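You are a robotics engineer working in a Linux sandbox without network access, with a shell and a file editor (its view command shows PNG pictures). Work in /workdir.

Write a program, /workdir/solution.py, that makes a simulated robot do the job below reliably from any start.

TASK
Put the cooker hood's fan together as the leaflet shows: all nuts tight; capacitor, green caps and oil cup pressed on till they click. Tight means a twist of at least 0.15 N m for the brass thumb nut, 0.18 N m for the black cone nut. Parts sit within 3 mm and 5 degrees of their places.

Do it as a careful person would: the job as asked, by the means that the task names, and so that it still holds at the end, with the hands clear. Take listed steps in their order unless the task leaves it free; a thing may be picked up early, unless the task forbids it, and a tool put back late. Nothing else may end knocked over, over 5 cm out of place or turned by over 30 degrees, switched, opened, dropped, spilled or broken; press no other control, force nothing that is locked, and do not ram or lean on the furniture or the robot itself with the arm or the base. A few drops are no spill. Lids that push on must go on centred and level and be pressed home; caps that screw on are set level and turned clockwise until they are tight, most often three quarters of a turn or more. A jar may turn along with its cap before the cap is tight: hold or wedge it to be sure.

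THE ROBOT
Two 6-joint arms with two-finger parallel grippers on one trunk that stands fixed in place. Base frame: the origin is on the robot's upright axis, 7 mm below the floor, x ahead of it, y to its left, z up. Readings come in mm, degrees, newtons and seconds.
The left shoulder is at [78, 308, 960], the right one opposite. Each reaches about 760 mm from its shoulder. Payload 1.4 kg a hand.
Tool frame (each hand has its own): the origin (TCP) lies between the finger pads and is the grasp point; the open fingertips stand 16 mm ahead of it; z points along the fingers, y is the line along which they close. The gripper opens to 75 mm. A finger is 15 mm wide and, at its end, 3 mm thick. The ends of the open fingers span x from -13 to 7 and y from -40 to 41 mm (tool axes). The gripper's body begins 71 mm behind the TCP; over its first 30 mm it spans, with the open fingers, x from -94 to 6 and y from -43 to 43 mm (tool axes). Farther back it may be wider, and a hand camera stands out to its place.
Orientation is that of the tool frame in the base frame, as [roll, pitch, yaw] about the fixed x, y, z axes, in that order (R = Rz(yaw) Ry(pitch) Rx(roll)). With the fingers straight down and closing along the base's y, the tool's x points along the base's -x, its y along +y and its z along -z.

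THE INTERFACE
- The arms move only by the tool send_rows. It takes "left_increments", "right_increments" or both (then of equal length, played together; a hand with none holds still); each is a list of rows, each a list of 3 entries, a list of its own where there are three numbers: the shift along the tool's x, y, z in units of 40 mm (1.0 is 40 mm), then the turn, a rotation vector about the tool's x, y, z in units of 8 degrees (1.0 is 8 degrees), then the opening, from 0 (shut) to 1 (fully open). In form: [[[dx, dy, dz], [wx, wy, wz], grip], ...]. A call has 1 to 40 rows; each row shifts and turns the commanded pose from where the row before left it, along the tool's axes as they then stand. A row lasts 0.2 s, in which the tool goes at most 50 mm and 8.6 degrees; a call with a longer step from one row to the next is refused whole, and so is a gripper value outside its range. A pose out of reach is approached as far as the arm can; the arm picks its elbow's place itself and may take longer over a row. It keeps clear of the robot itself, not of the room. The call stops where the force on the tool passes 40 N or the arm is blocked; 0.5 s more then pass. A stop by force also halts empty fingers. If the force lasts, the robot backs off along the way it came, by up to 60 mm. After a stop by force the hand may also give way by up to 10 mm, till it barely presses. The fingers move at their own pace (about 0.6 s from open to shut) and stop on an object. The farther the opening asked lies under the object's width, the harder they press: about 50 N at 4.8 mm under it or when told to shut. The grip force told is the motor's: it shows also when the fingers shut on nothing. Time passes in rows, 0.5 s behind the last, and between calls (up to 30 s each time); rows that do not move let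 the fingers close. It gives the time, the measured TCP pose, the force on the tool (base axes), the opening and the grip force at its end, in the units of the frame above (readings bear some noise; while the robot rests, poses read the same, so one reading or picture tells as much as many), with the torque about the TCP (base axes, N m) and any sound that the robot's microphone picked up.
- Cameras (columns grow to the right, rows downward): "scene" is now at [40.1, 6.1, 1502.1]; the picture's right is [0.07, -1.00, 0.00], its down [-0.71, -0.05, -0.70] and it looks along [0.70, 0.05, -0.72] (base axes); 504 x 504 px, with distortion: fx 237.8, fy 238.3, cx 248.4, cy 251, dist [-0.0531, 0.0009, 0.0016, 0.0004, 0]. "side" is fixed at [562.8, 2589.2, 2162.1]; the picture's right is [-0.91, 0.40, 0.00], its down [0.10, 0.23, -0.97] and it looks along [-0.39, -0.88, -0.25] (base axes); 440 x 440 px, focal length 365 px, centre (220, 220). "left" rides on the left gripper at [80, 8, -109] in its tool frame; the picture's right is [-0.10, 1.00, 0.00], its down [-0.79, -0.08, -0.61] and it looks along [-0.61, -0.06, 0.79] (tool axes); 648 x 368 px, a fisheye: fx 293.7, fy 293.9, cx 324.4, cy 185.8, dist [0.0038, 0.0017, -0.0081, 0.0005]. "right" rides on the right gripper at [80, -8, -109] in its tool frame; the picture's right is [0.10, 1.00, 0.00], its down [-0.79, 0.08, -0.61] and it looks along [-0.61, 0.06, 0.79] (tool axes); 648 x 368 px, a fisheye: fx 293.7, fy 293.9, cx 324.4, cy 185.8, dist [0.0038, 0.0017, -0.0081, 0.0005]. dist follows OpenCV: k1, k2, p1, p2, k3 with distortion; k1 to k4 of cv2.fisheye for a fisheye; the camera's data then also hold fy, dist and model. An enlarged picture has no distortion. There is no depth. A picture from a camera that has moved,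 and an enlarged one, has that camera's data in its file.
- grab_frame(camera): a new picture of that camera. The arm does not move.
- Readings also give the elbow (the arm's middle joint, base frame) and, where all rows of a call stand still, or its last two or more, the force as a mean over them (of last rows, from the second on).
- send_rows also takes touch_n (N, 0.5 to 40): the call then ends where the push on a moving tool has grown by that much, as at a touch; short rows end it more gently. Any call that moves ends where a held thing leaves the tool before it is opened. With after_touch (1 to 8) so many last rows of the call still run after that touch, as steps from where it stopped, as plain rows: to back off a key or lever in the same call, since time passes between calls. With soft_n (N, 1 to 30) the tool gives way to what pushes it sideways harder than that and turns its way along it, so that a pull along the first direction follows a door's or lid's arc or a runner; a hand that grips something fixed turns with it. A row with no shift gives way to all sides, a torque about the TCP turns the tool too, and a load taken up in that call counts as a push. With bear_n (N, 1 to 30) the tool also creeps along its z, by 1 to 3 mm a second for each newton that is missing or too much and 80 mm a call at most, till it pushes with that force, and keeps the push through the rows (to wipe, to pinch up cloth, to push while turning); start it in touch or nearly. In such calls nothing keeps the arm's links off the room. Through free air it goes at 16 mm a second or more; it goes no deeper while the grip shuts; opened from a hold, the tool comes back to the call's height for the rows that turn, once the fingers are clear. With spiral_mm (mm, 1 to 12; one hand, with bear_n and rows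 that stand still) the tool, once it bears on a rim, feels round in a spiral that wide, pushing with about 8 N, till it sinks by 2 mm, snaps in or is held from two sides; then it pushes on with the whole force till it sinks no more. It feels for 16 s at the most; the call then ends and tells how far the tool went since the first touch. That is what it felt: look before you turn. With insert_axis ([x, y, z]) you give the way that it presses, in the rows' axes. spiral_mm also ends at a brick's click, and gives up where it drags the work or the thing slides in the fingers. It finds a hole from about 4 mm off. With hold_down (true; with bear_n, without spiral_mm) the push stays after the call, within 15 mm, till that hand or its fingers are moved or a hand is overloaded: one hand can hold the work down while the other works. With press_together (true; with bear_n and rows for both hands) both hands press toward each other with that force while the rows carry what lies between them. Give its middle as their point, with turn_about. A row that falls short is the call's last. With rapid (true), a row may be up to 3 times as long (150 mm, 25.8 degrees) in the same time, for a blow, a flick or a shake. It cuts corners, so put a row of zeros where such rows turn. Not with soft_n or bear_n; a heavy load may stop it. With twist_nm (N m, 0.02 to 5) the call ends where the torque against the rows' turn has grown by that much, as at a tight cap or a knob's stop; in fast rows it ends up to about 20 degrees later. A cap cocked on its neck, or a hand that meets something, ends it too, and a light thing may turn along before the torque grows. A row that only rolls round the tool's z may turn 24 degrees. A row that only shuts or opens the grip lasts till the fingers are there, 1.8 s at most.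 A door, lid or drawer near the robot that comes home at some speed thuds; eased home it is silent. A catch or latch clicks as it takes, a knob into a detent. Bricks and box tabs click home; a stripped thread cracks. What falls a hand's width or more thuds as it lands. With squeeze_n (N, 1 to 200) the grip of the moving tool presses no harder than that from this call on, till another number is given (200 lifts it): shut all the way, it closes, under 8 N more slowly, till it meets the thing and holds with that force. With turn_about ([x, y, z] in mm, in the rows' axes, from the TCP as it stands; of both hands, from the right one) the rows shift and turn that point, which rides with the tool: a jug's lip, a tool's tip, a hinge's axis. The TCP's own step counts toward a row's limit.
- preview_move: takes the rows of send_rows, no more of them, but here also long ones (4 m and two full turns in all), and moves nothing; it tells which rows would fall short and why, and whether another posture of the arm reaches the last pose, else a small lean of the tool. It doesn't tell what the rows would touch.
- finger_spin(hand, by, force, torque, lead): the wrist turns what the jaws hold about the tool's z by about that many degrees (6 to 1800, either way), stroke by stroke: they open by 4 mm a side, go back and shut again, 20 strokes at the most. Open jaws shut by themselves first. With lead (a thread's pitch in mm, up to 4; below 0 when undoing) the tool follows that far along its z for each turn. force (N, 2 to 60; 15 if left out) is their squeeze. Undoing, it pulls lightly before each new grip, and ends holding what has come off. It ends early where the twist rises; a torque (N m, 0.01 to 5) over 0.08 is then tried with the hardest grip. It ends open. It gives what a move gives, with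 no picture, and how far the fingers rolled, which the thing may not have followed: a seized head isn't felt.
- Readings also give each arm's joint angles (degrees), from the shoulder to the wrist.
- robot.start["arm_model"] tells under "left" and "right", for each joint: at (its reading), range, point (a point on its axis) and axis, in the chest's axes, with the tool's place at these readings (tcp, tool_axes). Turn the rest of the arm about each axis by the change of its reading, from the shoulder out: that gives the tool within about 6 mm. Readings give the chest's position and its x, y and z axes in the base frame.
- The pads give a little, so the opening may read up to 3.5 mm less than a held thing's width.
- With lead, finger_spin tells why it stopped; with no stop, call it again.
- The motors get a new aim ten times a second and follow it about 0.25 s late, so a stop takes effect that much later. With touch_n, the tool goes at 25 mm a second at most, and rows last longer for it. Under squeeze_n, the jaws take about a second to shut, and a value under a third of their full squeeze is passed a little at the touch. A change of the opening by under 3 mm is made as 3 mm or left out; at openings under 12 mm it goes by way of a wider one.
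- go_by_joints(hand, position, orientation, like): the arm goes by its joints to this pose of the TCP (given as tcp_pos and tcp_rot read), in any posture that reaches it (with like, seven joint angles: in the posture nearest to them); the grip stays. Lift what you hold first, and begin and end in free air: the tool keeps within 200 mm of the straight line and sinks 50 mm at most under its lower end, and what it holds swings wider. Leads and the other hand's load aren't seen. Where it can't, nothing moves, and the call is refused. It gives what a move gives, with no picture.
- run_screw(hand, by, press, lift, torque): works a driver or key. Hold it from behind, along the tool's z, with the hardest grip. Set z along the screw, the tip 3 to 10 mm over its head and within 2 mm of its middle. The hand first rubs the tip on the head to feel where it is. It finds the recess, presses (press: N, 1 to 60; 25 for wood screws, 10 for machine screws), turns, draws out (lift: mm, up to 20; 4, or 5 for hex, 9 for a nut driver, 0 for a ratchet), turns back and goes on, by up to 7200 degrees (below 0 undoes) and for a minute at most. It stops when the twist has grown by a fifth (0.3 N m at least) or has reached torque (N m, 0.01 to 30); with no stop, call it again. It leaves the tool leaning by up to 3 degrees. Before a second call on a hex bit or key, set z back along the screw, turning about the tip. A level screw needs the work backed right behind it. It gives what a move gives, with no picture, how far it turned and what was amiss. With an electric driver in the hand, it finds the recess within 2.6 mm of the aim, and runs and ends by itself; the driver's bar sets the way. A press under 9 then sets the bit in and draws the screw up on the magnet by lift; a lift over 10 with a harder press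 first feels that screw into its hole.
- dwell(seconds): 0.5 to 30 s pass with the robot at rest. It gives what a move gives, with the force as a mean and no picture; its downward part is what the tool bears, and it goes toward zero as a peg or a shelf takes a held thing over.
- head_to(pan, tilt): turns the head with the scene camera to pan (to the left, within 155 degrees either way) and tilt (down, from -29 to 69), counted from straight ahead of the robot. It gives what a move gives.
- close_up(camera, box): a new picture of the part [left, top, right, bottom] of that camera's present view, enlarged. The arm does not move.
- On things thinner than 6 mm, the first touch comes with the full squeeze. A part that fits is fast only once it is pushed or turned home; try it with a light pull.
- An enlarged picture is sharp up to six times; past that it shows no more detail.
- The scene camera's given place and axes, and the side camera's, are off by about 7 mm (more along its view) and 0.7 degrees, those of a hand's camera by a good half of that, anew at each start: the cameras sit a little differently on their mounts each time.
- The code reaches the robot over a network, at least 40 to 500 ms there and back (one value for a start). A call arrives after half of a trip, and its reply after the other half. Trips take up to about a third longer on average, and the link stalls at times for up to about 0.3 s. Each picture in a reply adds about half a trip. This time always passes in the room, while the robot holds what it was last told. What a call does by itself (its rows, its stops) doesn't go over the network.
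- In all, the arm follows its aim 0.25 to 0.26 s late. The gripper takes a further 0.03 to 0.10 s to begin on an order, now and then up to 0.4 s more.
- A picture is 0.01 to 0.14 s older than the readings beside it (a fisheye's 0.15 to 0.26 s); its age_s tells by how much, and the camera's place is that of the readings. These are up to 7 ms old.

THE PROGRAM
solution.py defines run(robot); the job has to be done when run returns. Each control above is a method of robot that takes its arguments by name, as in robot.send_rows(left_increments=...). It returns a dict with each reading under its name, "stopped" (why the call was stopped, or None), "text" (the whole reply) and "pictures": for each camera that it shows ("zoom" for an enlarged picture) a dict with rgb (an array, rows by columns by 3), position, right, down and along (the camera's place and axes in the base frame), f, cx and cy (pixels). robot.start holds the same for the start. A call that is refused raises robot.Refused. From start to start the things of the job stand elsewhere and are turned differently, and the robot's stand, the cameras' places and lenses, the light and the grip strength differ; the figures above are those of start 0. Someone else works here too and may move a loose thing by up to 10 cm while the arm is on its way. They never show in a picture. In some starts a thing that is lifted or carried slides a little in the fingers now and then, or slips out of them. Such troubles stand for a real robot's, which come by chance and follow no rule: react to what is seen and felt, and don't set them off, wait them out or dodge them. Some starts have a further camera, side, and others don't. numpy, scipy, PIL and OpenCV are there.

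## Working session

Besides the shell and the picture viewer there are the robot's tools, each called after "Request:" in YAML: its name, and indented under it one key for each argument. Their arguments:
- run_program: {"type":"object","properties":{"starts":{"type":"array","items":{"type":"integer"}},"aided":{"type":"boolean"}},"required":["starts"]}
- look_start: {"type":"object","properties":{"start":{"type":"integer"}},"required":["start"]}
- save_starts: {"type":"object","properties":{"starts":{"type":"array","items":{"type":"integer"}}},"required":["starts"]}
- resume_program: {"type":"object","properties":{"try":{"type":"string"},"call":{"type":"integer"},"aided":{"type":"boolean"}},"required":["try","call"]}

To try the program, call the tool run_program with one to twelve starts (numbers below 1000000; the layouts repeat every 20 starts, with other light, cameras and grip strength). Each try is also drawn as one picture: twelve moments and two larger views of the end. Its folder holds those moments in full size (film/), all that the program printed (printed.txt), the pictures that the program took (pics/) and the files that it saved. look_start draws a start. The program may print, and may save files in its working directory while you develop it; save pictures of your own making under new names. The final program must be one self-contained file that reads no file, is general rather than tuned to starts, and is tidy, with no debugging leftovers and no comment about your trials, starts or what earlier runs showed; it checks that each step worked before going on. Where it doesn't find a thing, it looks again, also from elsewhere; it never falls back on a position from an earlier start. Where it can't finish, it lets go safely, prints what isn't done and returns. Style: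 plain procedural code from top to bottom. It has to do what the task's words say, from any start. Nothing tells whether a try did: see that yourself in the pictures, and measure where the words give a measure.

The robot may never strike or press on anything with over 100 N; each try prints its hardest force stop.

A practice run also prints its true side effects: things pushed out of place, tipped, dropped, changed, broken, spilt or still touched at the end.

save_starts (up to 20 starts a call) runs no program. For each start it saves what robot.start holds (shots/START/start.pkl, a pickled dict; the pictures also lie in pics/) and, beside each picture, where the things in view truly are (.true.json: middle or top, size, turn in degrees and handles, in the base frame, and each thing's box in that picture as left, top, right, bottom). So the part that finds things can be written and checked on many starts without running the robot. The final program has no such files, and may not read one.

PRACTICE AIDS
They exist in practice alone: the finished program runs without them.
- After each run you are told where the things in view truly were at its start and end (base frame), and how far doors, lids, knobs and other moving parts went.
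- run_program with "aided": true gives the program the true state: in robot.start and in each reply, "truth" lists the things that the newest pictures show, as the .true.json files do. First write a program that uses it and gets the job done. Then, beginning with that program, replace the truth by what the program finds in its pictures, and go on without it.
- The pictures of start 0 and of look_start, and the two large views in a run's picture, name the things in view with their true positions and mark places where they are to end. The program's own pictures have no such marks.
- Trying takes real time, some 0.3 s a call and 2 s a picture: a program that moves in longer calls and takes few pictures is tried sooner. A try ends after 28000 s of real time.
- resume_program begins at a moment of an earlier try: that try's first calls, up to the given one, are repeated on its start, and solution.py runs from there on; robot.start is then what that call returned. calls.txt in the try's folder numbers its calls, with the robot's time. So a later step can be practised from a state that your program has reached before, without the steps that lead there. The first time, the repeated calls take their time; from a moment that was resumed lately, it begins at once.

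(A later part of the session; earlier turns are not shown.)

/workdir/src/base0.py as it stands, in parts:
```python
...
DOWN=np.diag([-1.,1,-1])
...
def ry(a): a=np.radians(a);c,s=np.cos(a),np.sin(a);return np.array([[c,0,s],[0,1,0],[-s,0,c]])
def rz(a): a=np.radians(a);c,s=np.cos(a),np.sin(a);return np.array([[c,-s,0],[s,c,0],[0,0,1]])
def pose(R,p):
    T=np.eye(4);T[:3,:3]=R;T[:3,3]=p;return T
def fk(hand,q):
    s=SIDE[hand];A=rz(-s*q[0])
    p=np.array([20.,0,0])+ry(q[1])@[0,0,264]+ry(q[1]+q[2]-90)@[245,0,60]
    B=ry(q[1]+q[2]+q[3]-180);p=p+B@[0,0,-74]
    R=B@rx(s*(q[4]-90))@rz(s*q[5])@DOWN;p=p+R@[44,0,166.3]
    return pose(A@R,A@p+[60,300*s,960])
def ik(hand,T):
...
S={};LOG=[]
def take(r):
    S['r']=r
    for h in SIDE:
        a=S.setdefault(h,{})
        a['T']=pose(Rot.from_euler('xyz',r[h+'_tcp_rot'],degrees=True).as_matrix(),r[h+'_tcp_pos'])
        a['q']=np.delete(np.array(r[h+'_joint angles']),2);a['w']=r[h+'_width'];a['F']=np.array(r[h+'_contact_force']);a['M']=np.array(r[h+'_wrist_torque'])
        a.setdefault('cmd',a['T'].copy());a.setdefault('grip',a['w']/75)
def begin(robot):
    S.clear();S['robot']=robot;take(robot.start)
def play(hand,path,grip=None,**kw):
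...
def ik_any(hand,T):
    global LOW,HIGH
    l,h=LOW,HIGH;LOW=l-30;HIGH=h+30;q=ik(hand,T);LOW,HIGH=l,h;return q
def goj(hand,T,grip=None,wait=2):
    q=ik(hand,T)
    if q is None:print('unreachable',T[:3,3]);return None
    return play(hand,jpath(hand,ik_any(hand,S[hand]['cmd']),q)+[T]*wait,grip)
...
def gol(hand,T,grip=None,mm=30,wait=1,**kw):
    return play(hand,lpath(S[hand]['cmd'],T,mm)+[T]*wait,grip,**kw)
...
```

```bash
cd /workdir; cat src/base0.py > solution.py; cat >> solution.py <<'EOF'
np.set_printoptions(precision=2,suppress=True,linewidth=200)
def run(robot):
    begin(robot);h='right';out=open('out.txt','w');a=S[h]
    def P(*x):print(*x,file=out)
    T0=pose(rz(20)@ry(-10)@DOWN,[400,-150,900]);goj(h,T0,0,wait=3);q0=ik(h,T0)
    k=np.array([.4,1,1,1,.8,.7])
    for d in [2,2.1,2.2,2.3,1,.5,.2,0,-.2,-.4,-.6,-.8,-.8]:
        play(h,[fk(h,q0+d*k)]);P(d,ik_any(h,a['T'])-q0,a['F'])
    for rep,s in ((0,1),(1,-1)):
        play(h,[fk(h,q0+s*3*k)]*2+[fk(h,q0+s*k*A*(-1)**i) for i,A in enumerate(np.linspace(2.2,.7,12))]+[T0]);P('dither',ik_any(h,a['T'])-q0,a['T'][:3,3]-T0[:3,3],a['F'])
    T0=pose(rz(20)@DOWN,[350,-150,790]);goj(h,T0,0,wait=3)
    for z in range(778,735,-6):
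        T=T0.copy();T[2,3]=z;r=gol(h,T,wait=2);P('press',z,a['T'][:3,3],ik_any(h,T)-ik_any(h,a['T']),r.get('right_mean force'),a['M'],r['stopped'])
        if r['stopped']:break
    gol(h,T0,wait=2);P('up',a['T'][:3,3],ik_any(h,T0)-ik_any(h,a['T']))
    def extra(r):return [l for l in r['text'].split('\n') if not l.startswith(('left_','right_','chest','head','clock','right joints'))],r['stopped']
    T=T0.copy();T[2,3]=740;r=gol(h,T,mm=5,wait=0,touch_n=8);P('touch',a['T'][:3,3],r['right_tcp_rot'],a['F'],extra(r))
    a['cmd']=a['T'].copy();T=a['T'].copy();r=gol(h,T,wait=2);P('still',a['T'][:3,3],r['right_tcp_rot'],r.get('right_mean force'))
    T[2,3]+=25;r=gol(h,T.copy(),wait=2);P('up25',a['T'][:3,3],r['right_tcp_rot'],ik_any(h,T)-ik_any(h,a['T']))
    r=robot.go_by_joints(hand=h,position=T0[:3,3].tolist(),orientation=Rot.from_matrix(T0[:3,:3]).as_euler('xyz',degrees=True).tolist());take(r);a['cmd']=T0;P('gbj',a['T'][:3,3],ik_any(h,T0)-ik_any(h,a['T']),r['clock'])
    T=T0.copy();T[2,3]=768;gol(h,T);r=play(h,[T]*15,bear_n=20,hold_down=True);P('bear',a['T'][:3,3],r['right_tcp_rot'],a['F'],extra(r),r['clock'])
    r=play(h,[T]*3);P('after',a['T'][:3,3],r['right_tcp_rot'],a['F'],extra(r))
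    try:
        r=robot.go_by_joints(hand=h,position=r['right_tcp_pos'],orientation=r['right_tcp_rot']);take(r);P('gbj in touch',a['T'][:3,3],r['right_tcp_rot'],a['F'],extra(r),r['clock'])
    except robot.Refused as e:P('refused',e)
EOF
```

```text
(no output)
```

Request:
run_program:
  starts: [0]
  aided: true

```text
start 0: the program crashed; ended at 16 s after 15 calls; force stops 0; side effects: none; picture: runs/008_start0/film.png
truly, at the start (base frame, mm): fan back plate middle [544.0, 72.0, 812.0], turned -88.0 degrees; fan motor middle [473.0, -179.0, 794.0], turned -84.0 degrees; rubber mount middle [342.0, 222.0, 753.0], turned -1.0 degrees; rubber mount middle [308.0, 516.0, 753.0], turned 102.0 degrees; rubber mount middle [396.0, 344.0, 763.0], turned 98.0 degrees; white shaft spacer middle [420.0, -320.0, 763.0], turned -28.0 degrees; fan impeller middle [618.0, -148.0, 778.0], turned 107.0 degrees; fan housing middle [526.0, 424.0, 818.0], turned -84.0 degrees; grease guard middle [686.0, -360.0, 778.0], turned -135.0 degrees; brass thumb nut middle [357.0, 481.0, 766.0], turned -172.0 degrees; brass thumb nut middle [444.0, 562.0, 756.0], turned -107.0 degrees; brass thumb nut middle [380.0, 442.0, 766.0], turned 92.0 degrees; black cone nut middle [416.0, -430.0, 767.0], turned -109.0 degrees; green push cap middle [408.0, 195.0, 755.0], turned 5.0 degrees; green push cap middle [638.0, 298.0, 766.0], turned -145.0 degrees; green push cap middle [320.0, 377.0, 756.0], turned 121.0 degrees
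truly, at the end (base frame, mm): fan back plate middle [544.0, 72.0, 812.0], turned -88.0 degrees; fan motor middle [473.0, -179.0, 794.0], turned -84.0 degrees; rubber mount middle [342.0, 222.0, 753.0], turned -1.0 degrees; rubber mount middle [308.0, 516.0, 753.0], turned 102.0 degrees; rubber mount middle [396.0, 344.0, 763.0], turned 98.0 degrees; white shaft spacer middle [420.0, -320.0, 763.0], turned -28.0 degrees; fan impeller middle [618.0, -148.0, 778.0], turned 107.0 degrees; fan housing middle [526.0, 424.0, 818.0], turned -84.0 degrees; grease guard middle [686.0, -360.0, 778.0], turned -135.0 degrees; brass thumb nut middle [357.0, 481.0, 766.0], turned -172.0 degrees; brass thumb nut middle [444.0, 562.0, 756.0], turned -107.0 degrees; brass thumb nut middle [380.0, 442.0, 766.0], turned 92.0 degrees; black cone nut middle [416.0, -430.0, 767.0], turned -109.0 degrees; green push cap middle [408.0, 195.0, 755.0], turned 5.0 degrees; green push cap middle [638.0, 298.0, 766.0], turned -145.0 degrees; green push cap middle [320.0, 377.0, 756.0], turned 121.0 degrees
Traceback (most recent call last):
  File "solution.py", line 92, in run
    play(h,[fk(h,q0+s*3*k)]*2+[fk(h,q0+s*k*A*(-1)**i) for i,A in enumerate(np.linspace(2.2,.7,12))]+[T0]);P('dither',ik_any(h,a['T'])-q0,a['T'][:3,3]-T0[:3,3],a['F'])
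    ~~~~^^^^^^^^^^^^^^^^^^^^^^^^^^^^^^^^^^^^^^^^^^^^^^^^^^^^^^^^^^^^^^^^^^^^^^^^^^^^^^^^^^^^^^^^^^^^^^^^^
  File "solution.py", line 47, in play
    r=S['robot'].send_rows(**{hand+'_increments':rows[i:i+40]},**kw);take(r)
Refused: row 1 steps farther than a row can; nothing moved
```

```bash
cd /workdir; cat $(ls -d runs/* | tail -1)/out.txt | sed 's/  */ /g'
```

```text
2 [0.29 0.74 1.65 1.26 0.39 1.12] [-1.3 0. 0.9]
2.1 [0.4 0.79 1.72 1.18 0.9 1.23] [-1. -0.8 0.4]
2.2 [0.49 1.16 1.68 1.36 1.06 1.23] [-1.1 -1.3 -0.2]
2.3 [0.53 1.16 1.68 1.36 1.06 1.26] [ 0.8 -0.4 2. ]
1 [0.27 1.17 1.64 1.27 0.85 1.1 ] [-1.9 -0.8 -1.1]
0.5 [0.2 1.24 0.93 1.3 0.8 1.03] [-1. -0.6 -0.4]
0.2 [0.14 1.16 1.01 1.2 0.79 0.87] [ 0.4 0.4 -1.7]
0 [0.15 1.08 1.12 0.96 0.68 0.67] [0.4 0.7 0. ]
-0.2 [0.12 1.2 0.75 1.01 0.59 0.64] [-1.3 -1.2 -1.2]
-0.4 [0.12 1.14 0.81 0.9 0.49 0.54] [-0.6 0.7 -0.7]
-0.6 [0.1 1.15 0.39 0.9 0.51 0.52] [ 0.4 0.7 -2.7]
-0.8 [0.07 1.13 0.38 0.61 0.2 0.29] [-0.6 1.4 -2. ]
-0.8 [0. 1.11 0.33 0.57 0.09 0.12] [-0.8 0.9 -1.7]
```

```bash
cd /workdir && ls && ls src tools runs | head -100
```

```text
pics
runs
shots
solution.py
src
start0
tmp
tools
runs:
002_start0
003_start0
004_start0
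004_start11
004_start3
004_start5
005_start0
006_start0
007_start0
007_start10
007_start12
007_start14
007_start16
007_start18
007_start19
007_start3
007_start4
007_start5
007_start7
007_start8
008_start0

src:
base0.py
vis0.py

tools:
bundle.py
calib0.py
data.py
mont.py
platefit.py
t1.py
t2.py
t3.py
t4.py
t5.py
t6.py
t7.py
truths.py
```

```bash
cd /workdir && cat src/base0.py && echo ------- && sed -n '/^def run/,$p' solution.py
```

```text
import numpy as np, cv2, time, pickle
from scipy.spatial.transform import Rotation as Rot
SIDE={'left':1.0,'right':-1.0}
LOW=np.array([-148,-88,20,-88,2,-118.]);HIGH=np.array([173,118,175,88,178,118.])
DOWN=np.diag([-1.,1,-1])
def rx(a): a=np.radians(a);c,s=np.cos(a),np.sin(a);return np.array([[1,0,0],[0,c,-s],[0,s,c]])
def ry(a): a=np.radians(a);c,s=np.cos(a),np.sin(a);return np.array([[c,0,s],[0,1,0],[-s,0,c]])
def rz(a): a=np.radians(a);c,s=np.cos(a),np.sin(a);return np.array([[c,-s,0],[s,c,0],[0,0,1]])
def pose(R,p):
    T=np.eye(4);T[:3,:3]=R;T[:3,3]=p;return T
def fk(hand,q):
    s=SIDE[hand];A=rz(-s*q[0])
    p=np.array([20.,0,0])+ry(q[1])@[0,0,264]+ry(q[1]+q[2]-90)@[245,0,60]
    B=ry(q[1]+q[2]+q[3]-180);p=p+B@[0,0,-74]
    R=B@rx(s*(q[4]-90))@rz(s*q[5])@DOWN;p=p+R@[44,0,166.3]
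    return pose(A@R,A@p+[60,300*s,960])
def ik(hand,T):
    s=SIDE[hand];R=T[:3,:3];w=T[:3,3]-R@[44,0,166.3]-[60,300*s,960]
    az=np.degrees(np.arctan2(w[1],w[0]));M=rz(-az)@R@DOWN
    th,b,c=Rot.from_matrix(M).as_euler('YXZ',degrees=True)
    v=rz(-az)@w+ry(th)@[0,0,74]-[20,0,0];d=np.hypot(v[0],v[2]);L=np.hypot(245,60)
    ce=(d*d-264**2-L*L)/(2*264*L)
    if abs(ce)>1: return None
    e=np.arccos(ce);q2=np.degrees(np.arctan2(v[0],v[2])-np.arctan2(L*np.sin(e),264+L*ce));q3=np.degrees(e)+13.761
    q=np.array([-s*az,q2,q3,th+180-q2-q3,90+s*b,s*c])
    return q if np.all(q>=LOW) and np.all(q<=HIGH) else None
CAM={'left':pose(Rot.from_matrix([[-0.09732,-0.78716,-0.60901],[0.99525,-0.077,-0.05954],[0,-0.61192,0.79092]]).as_matrix(),[80.65,6.7,-110.1]),
     'right':pose(Rot.from_matrix([[0.098,-0.78705,-0.60904],[0.99519,0.07737,0.06014],[0,-0.61202,0.79086]]).as_matrix(),[79.27,-7.57,-110.3])}
S={};LOG=[]
def take(r):
    S['r']=r
    for h in SIDE:
        a=S.setdefault(h,{})
        a['T']=pose(Rot.from_euler('xyz',r[h+'_tcp_rot'],degrees=True).as_matrix(),r[h+'_tcp_pos'])
        a['q']=np.delete(np.array(r[h+'_joint angles']),2);a['w']=r[h+'_width'];a['F']=np.array(r[h+'_contact_force']);a['M']=np.array(r[h+'_wrist_torque'])
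        a.setdefault('cmd',a['T'].copy());a.setdefault('grip',a['w']/75)
def begin(robot):
    S.clear();S['robot']=robot;take(robot.start)
def play(hand,path,grip=None,**kw):
    a=S[hand];rows=[];T=a['cmd']
    if grip is not None:a['grip']=grip
    for N in path:
        D=np.linalg.inv(T)@N;T=N
        rows.append([(D[:3,3]/40).tolist(),(Rot.from_matrix(D[:3,:3]).as_rotvec(degrees=True)/8).tolist(),float(a['grip'])])
    a['cmd']=T
    for i in range(0,len(rows),40):
        r=S['robot'].send_rows(**{hand+'_increments':rows[i:i+40]},**kw);take(r)
        if r['stopped']:print('STOP',r['stopped']);break
    LOG.append(dict(kind='move',hand=hand,**{k:np.copy(v) for k,v in a.items()}))
    return r
def jpath(hand,q0,q1,mm=30,deg=7):
    for n in range(1,200):
        P=[fk(hand,q0+(q1-q0)*k/n) for k in range(n+1)]
        if all(np.linalg.norm(P[k+1][:3,3]-P[k][:3,3])<mm and Rot.from_matrix(P[k][:3,:3].T@P[k+1][:3,:3]).magnitude()<np.radians(deg) for k in range(n)):return P[1:]
def ik_any(hand,T):
    global LOW,HIGH
    l,h=LOW,HIGH;LOW=l-30;HIGH=h+30;q=ik(hand,T);LOW,HIGH=l,h;return q
def goj(hand,T,grip=None,wait=2):
    q=ik(hand,T)
    if q is None:print('unreachable',T[:3,3]);return None
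    return play(hand,jpath(hand,ik_any(hand,S[hand]['cmd']),q)+[T]*wait,grip)
def lpath(A,B,mm=30,deg=7):
    v=Rot.from_matrix(A[:3,:3].T@B[:3,:3]).as_rotvec();d=B[:3,3]-A[:3,3]
    n=int(max(1,np.ceil(np.linalg.norm(d)/mm),np.ceil(np.degrees(np.linalg.norm(v))/deg)))
    return [pose(A[:3,:3]@Rot.from_rotvec(v*k/n).as_matrix(),A[:3,3]+d*k/n) for k in range(1,n+1)]
def gol(hand,T,grip=None,mm=30,wait=1,**kw):
    return play(hand,lpath(S[hand]['cmd'],T,mm)+[T]*wait,grip,**kw)
def fish(d):
    r=np.hypot(d[0],d[1]);th=np.arctan2(r,d[2]);return np.array([324.4,185.8])+293.8*th*np.array(d[:2])/max(r,1e-9)
def zoom(hand,box,tag=''):
    r=S['robot'].close_up(camera=hand,box=[int(round(b)) for b in box]);p=r['pictures']['zoom']
    LOG.append(dict(kind='pic',hand=hand,tag=tag,pic={k:(v if k!='rgb' else cv2.imencode('.jpg',v,[1,97,cv2.IMWRITE_JPEG_SAMPLING_FACTOR,cv2.IMWRITE_JPEG_SAMPLING_FACTOR_444])[1]) for k,v in p.items()},**{k:np.copy(v) for k,v in S[hand].items()}))
    return p
def zoom_at(hand,X,rad,tag=''):
    d=(np.linalg.inv(S[hand]['T']@CAM[hand])@[*X,1])[:3];u=fish(d);h=np.clip(293.8*np.arctan(rad/np.linalg.norm(d)),54,183)
    u=np.clip(u,[h,h],[648-h,368-h]);return zoom(hand,[u[0]-h,u[1]-h,u[0]+h,u[1]+h],tag)
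def dump(): pickle.dump(dict(log=LOG,truth=S['robot'].start.get('truth')),open('log.pkl','wb'))
def view_pose(hand,X,dist,pitch,roll,spin,up=16):
    s=SIDE[hand];az=np.degrees(np.arctan2(X[1]-300*s,X[0]-60))
    R=rz(az)@ry(-pitch)@rx(roll)@rz(spin)@DOWN
    d=CAM[hand]@[0,-dist*np.sin(np.radians(up)),dist*np.cos(np.radians(up)),1]
    return pose(R,np.array(X)-R@d[:3])
-------
def run(robot):
    begin(robot);h='right';out=open('out.txt','w');a=S[h]
    def P(*x):print(*x,file=out)
    T0=pose(rz(20)@ry(-10)@DOWN,[400,-150,900]);goj(h,T0,0,wait=3);q0=ik(h,T0)
    k=np.array([.4,1,1,1,.8,.7])
    for d in [2,2.1,2.2,2.3,1,.5,.2,0,-.2,-.4,-.6,-.8,-.8]:
        play(h,[fk(h,q0+d*k)]);P(d,ik_any(h,a['T'])-q0,a['F'])
    for rep,s in ((0,1),(1,-1)):
        play(h,[fk(h,q0+s*3*k)]*2+[fk(h,q0+s*k*A*(-1)**i) for i,A in enumerate(np.linspace(2.2,.7,12))]+[T0]);P('dither',ik_any(h,a['T'])-q0,a['T'][:3,3]-T0[:3,3],a['F'])
    T0=pose(rz(20)@DOWN,[350,-150,790]);goj(h,T0,0,wait=3)
    for z in range(778,735,-6):
        T=T0.copy();T[2,3]=z;r=gol(h,T,wait=2);P('press',z,a['T'][:3,3],ik_any(h,T)-ik_any(h,a['T']),r.get('right_mean force'),a['M'],r['stopped'])
        if r['stopped']:break
    gol(h,T0,wait=2);P('up',a['T'][:3,3],ik_any(h,T0)-ik_any(h,a['T']))
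    def extra(r):return [l for l in r['text'].split('\n') if not l.startswith(('left_','right_','chest','head','clock','right joints'))],r['stopped']
    T=T0.copy();T[2,3]=740;r=gol(h,T,mm=5,wait=0,touch_n=8);P('touch',a['T'][:3,3],r['right_tcp_rot'],a['F'],extra(r))
    a['cmd']=a['T'].copy();T=a['T'].copy();r=gol(h,T,wait=2);P('still',a['T'][:3,3],r['right_tcp_rot'],r.get('right_mean force'))
    T[2,3]+=25;r=gol(h,T.copy(),wait=2);P('up25',a['T'][:3,3],r['right_tcp_rot'],ik_any(h,T)-ik_any(h,a['T']))
    r=robot.go_by_joints(hand=h,position=T0[:3,3].tolist(),orientation=Rot.from_matrix(T0[:3,:3]).as_euler('xyz',degrees=True).tolist());take(r);a['cmd']=T0;P('gbj',a['T'][:3,3],ik_any(h,T0)-ik_any(h,a['T']),r['clock'])
    T=T0.copy();T[2,3]=768;gol(h,T);r=play(h,[T]*15,bear_n=20,hold_down=True);P('bear',a['T'][:3,3],r['right_tcp_rot'],a['F'],extra(r),r['clock'])
    r=play(h,[T]*3);P('after',a['T'][:3,3],r['right_tcp_rot'],a['F'],extra(r))
    try:
        r=robot.go_by_joints(hand=h,position=r['right_tcp_pos'],orientation=r['right_tcp_rot']);take(r);P('gbj in touch',a['T'][:3,3],r['right_tcp_rot'],a['F'],extra(r),r['clock'])
    except robot.Refused as e:P('refused',e)
```

```bash
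cd /workdir && cat src/vis0.py
```

```text
import numpy as np, cv2
from scipy.spatial.transform import Rotation as Rot
from base0 import *
inv=np.linalg.inv
def apply(T,p): return np.asarray(p,float)@T[:3,:3].T+T[:3,3]
def turned(profile,x=0.,y=0.):
    return [(x,y,*a,*b) for a,b in zip(profile[:-1],profile[1:])]
def block(lo,hi,yaw=0.):
    return (np.array(lo,float),np.array(hi,float),rz(yaw))
def shape(cones,blocks=(),step=3.,lines=(),counts=None):
    """cones: (x,y,r0,z0,r1,z1)"""
    cones=np.array(cones,float).reshape(-1,6);P=[];D=[];cnt=[]
    def N(n):
        n=counts[len(cnt)] if counts else n;cnt.append(n);return n
    rings=[]
    for i,c in enumerate(cones):
        if c[2]>0 and not(i and np.array_equal(c[:4],cones[i-1][[0,1,4,5]])):rings.append(c[:4])
        if c[4]>0:rings.append(c[[0,1,4,5]])
    for x,y,r,z in rings:
        n=N(max(8,int(6.28*r/step)));a=(np.arange(n)+.37)*2*np.pi/n
        P.append(np.c_[x+r*np.cos(a),y+r*np.sin(a),np.full(n,z)]);D.append(np.c_[-np.sin(a),np.cos(a),0*a])
    lines=list(lines)
    for lo,hi,R in blocks:
        for k in range(3):
            for i in(lo,hi):
                for j in(lo,hi):
                    a=lo.copy();a[(k+1)%3]=i[(k+1)%3];a[(k+2)%3]=j[(k+2)%3];b=a.copy();b[k]=hi[k];lines.append((R@a,R@b))
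    for a,b in lines:
        a=np.array(a,float);b=np.array(b,float);L=np.linalg.norm(b-a);n=N(max(1,int(L/step)));t=(np.arange(n)+.5)/n
        P.append(a+t[:,None]*(b-a));D.append(np.tile((b-a)/L,(n,1)))
    W=[]
    for x,y,r0,z0,r1,z1 in cones:
        n=N(0 if abs(z1-z0)<.3 else max(1,int(round(np.hypot(r1-r0,z1-z0)/step))))
        for t in (np.arange(n)+.5)/max(n,1):W.append((x,y,r0+t*(r1-r0),z0+t*(z1-z0),(r1-r0)/(z1-z0)))
    return dict(cones=cones,blocks=list(blocks),P=np.vstack(P),D=np.vstack(D),W=np.array(W).reshape(-1,5),counts=cnt)
def hidden(sh,P,eye,gap=0.6):
    d=eye-P;L=np.linalg.norm(d,axis=1,keepdims=True);d=d/L;out=np.zeros(len(P),bool);C=sh['cones']
    with np.errstate(all='ignore'):
        flat=np.abs(C[:,5]-C[:,3])<1e-6
        F=C[flat];t=(F[:,3]-P[:,2:])/d[:,2:]
        r=np.hypot(P[:,:1]+t*d[:,:1]-F[:,0],P[:,1:2]+t*d[:,1:2]-F[:,1])
        out|=((t>gap)&(t<L)&((r-F[:,2])*(r-F[:,4])<0)).any(1)
        F=C[~flat];k=(F[:,4]-F[:,2])/(F[:,5]-F[:,3]);x=P[:,:1]-F[:,0];y=P[:,1:2]-F[:,1];r=F[:,2]+k*(P[:,2:]-F[:,3])-0.02
        a=d[:,:1]**2+d[:,1:2]**2-(k*d[:,2:])**2;b=x*d[:,:1]+y*d[:,1:2]-r*k*d[:,2:];s=np.sqrt(b*b-a*(x*x+y*y-r*r))
        for t in((-b+s)/a,(-b-s)/a):
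            z=P[:,2:]+t*d[:,2:];out|=((t>gap)&(t<L)&((z-F[:,3])*(z-F[:,5])<0)).any(1)
        for lo,hi,R in sh['blocks']:
            p=P@R;e=d@R;t0=(lo+.02-p)/e;t1=(hi-.02-p)/e
            a=np.minimum(t0,t1).max(1);b=np.maximum(t0,t1).min(1);out|=(b>a)&(b>gap)&(a<L[:,0])
    return out
def all_edges(sh,eye):
    W=sh['W'];dx=eye[0]-W[:,0];dy=eye[1]-W[:,1];c=(W[:,2]+W[:,4]*(eye[2]-W[:,3]))/np.maximum(np.hypot(dx,dy),1e-6)
    P=[sh['P']];D=[sh['D']];ok=[np.ones(len(sh['P']),bool)]
    for s in(1,-1):
        a=np.arctan2(dy,dx)+s*np.arccos(np.clip(c,-1,1))
        P.append(np.c_[W[:,0]+W[:,2]*np.cos(a),W[:,1]+W[:,2]*np.sin(a),W[:,3]]);D.append(np.c_[W[:,4]*np.cos(a),W[:,4]*np.sin(a),np.ones(len(W))]);ok.append(np.abs(c)<1)
    return np.vstack(P),np.vstack(D),np.concatenate(ok)
def project(v,X): return X[:,:2]/X[:,2:]*v['f']+v['c']
def finger_pts(w):
    out=[]
    for s in(1,-1):
        out.append(np.array([(x,s*(w/2+y),z) for x,y,z in[(9,-2,19),(9,5,19),(-14,-2,19),(-14,5,19),(9,-2,-20),(9,16,-20),(9,-2,-75),(9,40,-75),(-80,-2,-75),(-80,40,-75)]]))
    return out
def make_view(e):
    p=e['pic'];img=cv2.GaussianBlur(p['rgb'].astype(np.float32),(0,0),0.8)
    img=np.sqrt(img+10)*20
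    v=dict(rgb=p['rgb'],f=p['f'],c=np.array([p['cx'],p['cy']])-0.5,hand=e['hand'],gx=cv2.Sobel(img,-1,1,0)/8,gy=cv2.Sobel(img,-1,0,1)/8,
      T=pose(Rot.from_matrix(np.array([p['right'],p['down'],p['along']]).T).as_matrix(),p['position']))
    m=np.zeros(img.shape[:2],np.uint8);m[2:-2,2:-2]=1
    for F in finger_pts(float(e['w'])):
        cv2.fillConvexPoly(m,cv2.convexHull(project(v,apply(inv(CAM[e['hand']]),F)).astype(np.int32)),0)
    v['free']=m;return v
def outline(sh,v,M):
    eye=inv(M)[:3,3];P,D,ok=all_edges(sh,eye);X=apply(M,P);u=project(v,X)
    i=np.clip(np.round(u).astype(int),0,v['free'].shape[0]-1);ok&=(v['free'][i[:,1],i[:,0]]>0)&(X[:,2]>20)
    idx=np.flatnonzero(ok);idx=idx[~hidden(sh,P[idx],eye)]
    t=project(v,apply(M,P[idx]+.05*D[idx]))-u[idx];t/=np.linalg.norm(t,axis=1,keepdims=True)+1e-12
    return idx,P[idx],u[idx],np.c_[t[:,1],-t[:,0]]
def edges_near(v,u,n,L,K=4,g0=2.5):
    s=np.arange(-L-1,L+2,dtype=np.float32);m=(u[:,None]+s[:,None]*n[:,None]).astype(np.float32)
    gx=cv2.remap(v['gx'],m,None,1);gy=cv2.remap(v['gy'],m,None,1)
    g=((gx*n[:,None,:1]+gy*n[:,None,1:])**2).sum(2);al=g/((gx**2+gy**2).sum(2)+1e-6);g=np.sqrt(g)
    a,b,c=g[:,:-2],g[:,1:-1],g[:,2:];w=np.where((b>=a)&(b>c),b*b/(b*b+g0*g0)*al[:,1:-1]**4,0)
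    off=s[1:-1]+np.clip(.5*(a-c)/np.minimum(a-2*b+c,-1e-6),-.5,.5)
    return off,w
def nudge(M,x,c):
    R=Rot.from_rotvec(x[3:]).as_matrix();return M@pose(R,x[:3]+c-R@c)
def fit(sh,v,M,sigmas=(8,5,3,2,1.2,.8),prior=None):
    c=sh['P'].mean(0)
    for sg in sigmas:
        idx,P,u,n=outline(sh,v,M)
        if len(P)<8:return M,0,None
        off,w=edges_near(v,u,n,int(3*sg)+1)
        for it in range(4):
            X=apply(M,P);d=((project(v,X)-u)*n).sum(1);r=off-d[:,None]
            p=w*np.exp(-.5*(r/sg)**2);t=p.sum(1);res=(p*r).sum(1)/(t+1e-9);wt=t/(t+.25)
            G=np.c_[n,-(n*X[:,:2]).sum(1)/X[:,2]]*(v['f']/X[:,2:]);G=G@M[:3,:3];J=np.c_[G,np.cross(P-c,G)]
            H=J.T@(J*wt[:,None])/sg**2+np.diag([1/15**2]*3+[1/.15**2]*3)
            M=nudge(M,np.linalg.solve(H,J.T@(wt*res)/sg**2),c)
    return M,p.max(1).mean(),(idx,u+n*(d+res)[:,None],n,wt)
def slopes(v,k=4):
    if 'maps' not in v:
        gx,gy=v['gx'],v['gy'];a=(gx*gx).sum(2);b=(gy*gy).sum(2);c=(gx*gy).sum(2);v['maps']=[]
        for t in np.arange(8)*np.pi/8:
            g=a*np.cos(t)**2+b*np.sin(t)**2+2*c*np.cos(t)*np.sin(t);m=(g/(g+12)*(g/(a+b+1e-6))**4).astype(np.float32)
            m=cv2.dilate(cv2.blur(m,(3,3)),np.ones((k+1,k+1),np.uint8))[::k,::k];v['maps'].append(cv2.GaussianBlur(m,(0,0),.7))
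    return v['maps']
def slide(sh,v,M,R,k=4):
    idx,P,u,n=outline(sh,v,M);r=int(R/k);maps=[np.pad(m,r+1) for m in slopes(v)];acc=np.zeros((2*r+1,2*r+1),np.float32)
    if len(P)<8:return M,0
    for (x,y),b in zip(np.round(u/k).astype(int)+1,np.round(np.arctan2(n[:,1],n[:,0])*8/np.pi).astype(int)%8):acc+=maps[b][y:y+2*r+1,x:x+2*r+1]
    y,x=np.unravel_index(acc.argmax(),acc.shape);a=np.r_[(u.mean(0)-v['c'])/v['f'],1];b=a+np.r_[(x-r)*k,(y-r)*k,0]/v['f']
    return pose(Rot.align_vectors([b],[a])[0].as_matrix(),[0,0,0])@M,acc.max()/len(u)
def draw(v,items,scale=1):
    im=cv2.resize(v['rgb'][...,::-1].copy(),None,fx=scale,fy=scale,interpolation=cv2.INTER_CUBIC)
    for sh,M in items:
        for u in outline(sh,v,M)[2]:cv2.circle(im,tuple(np.round(((u+.5)*scale-.5)*8).astype(int)),8,(255,0,255),-1,cv2.LINE_AA,3)
    return im
```

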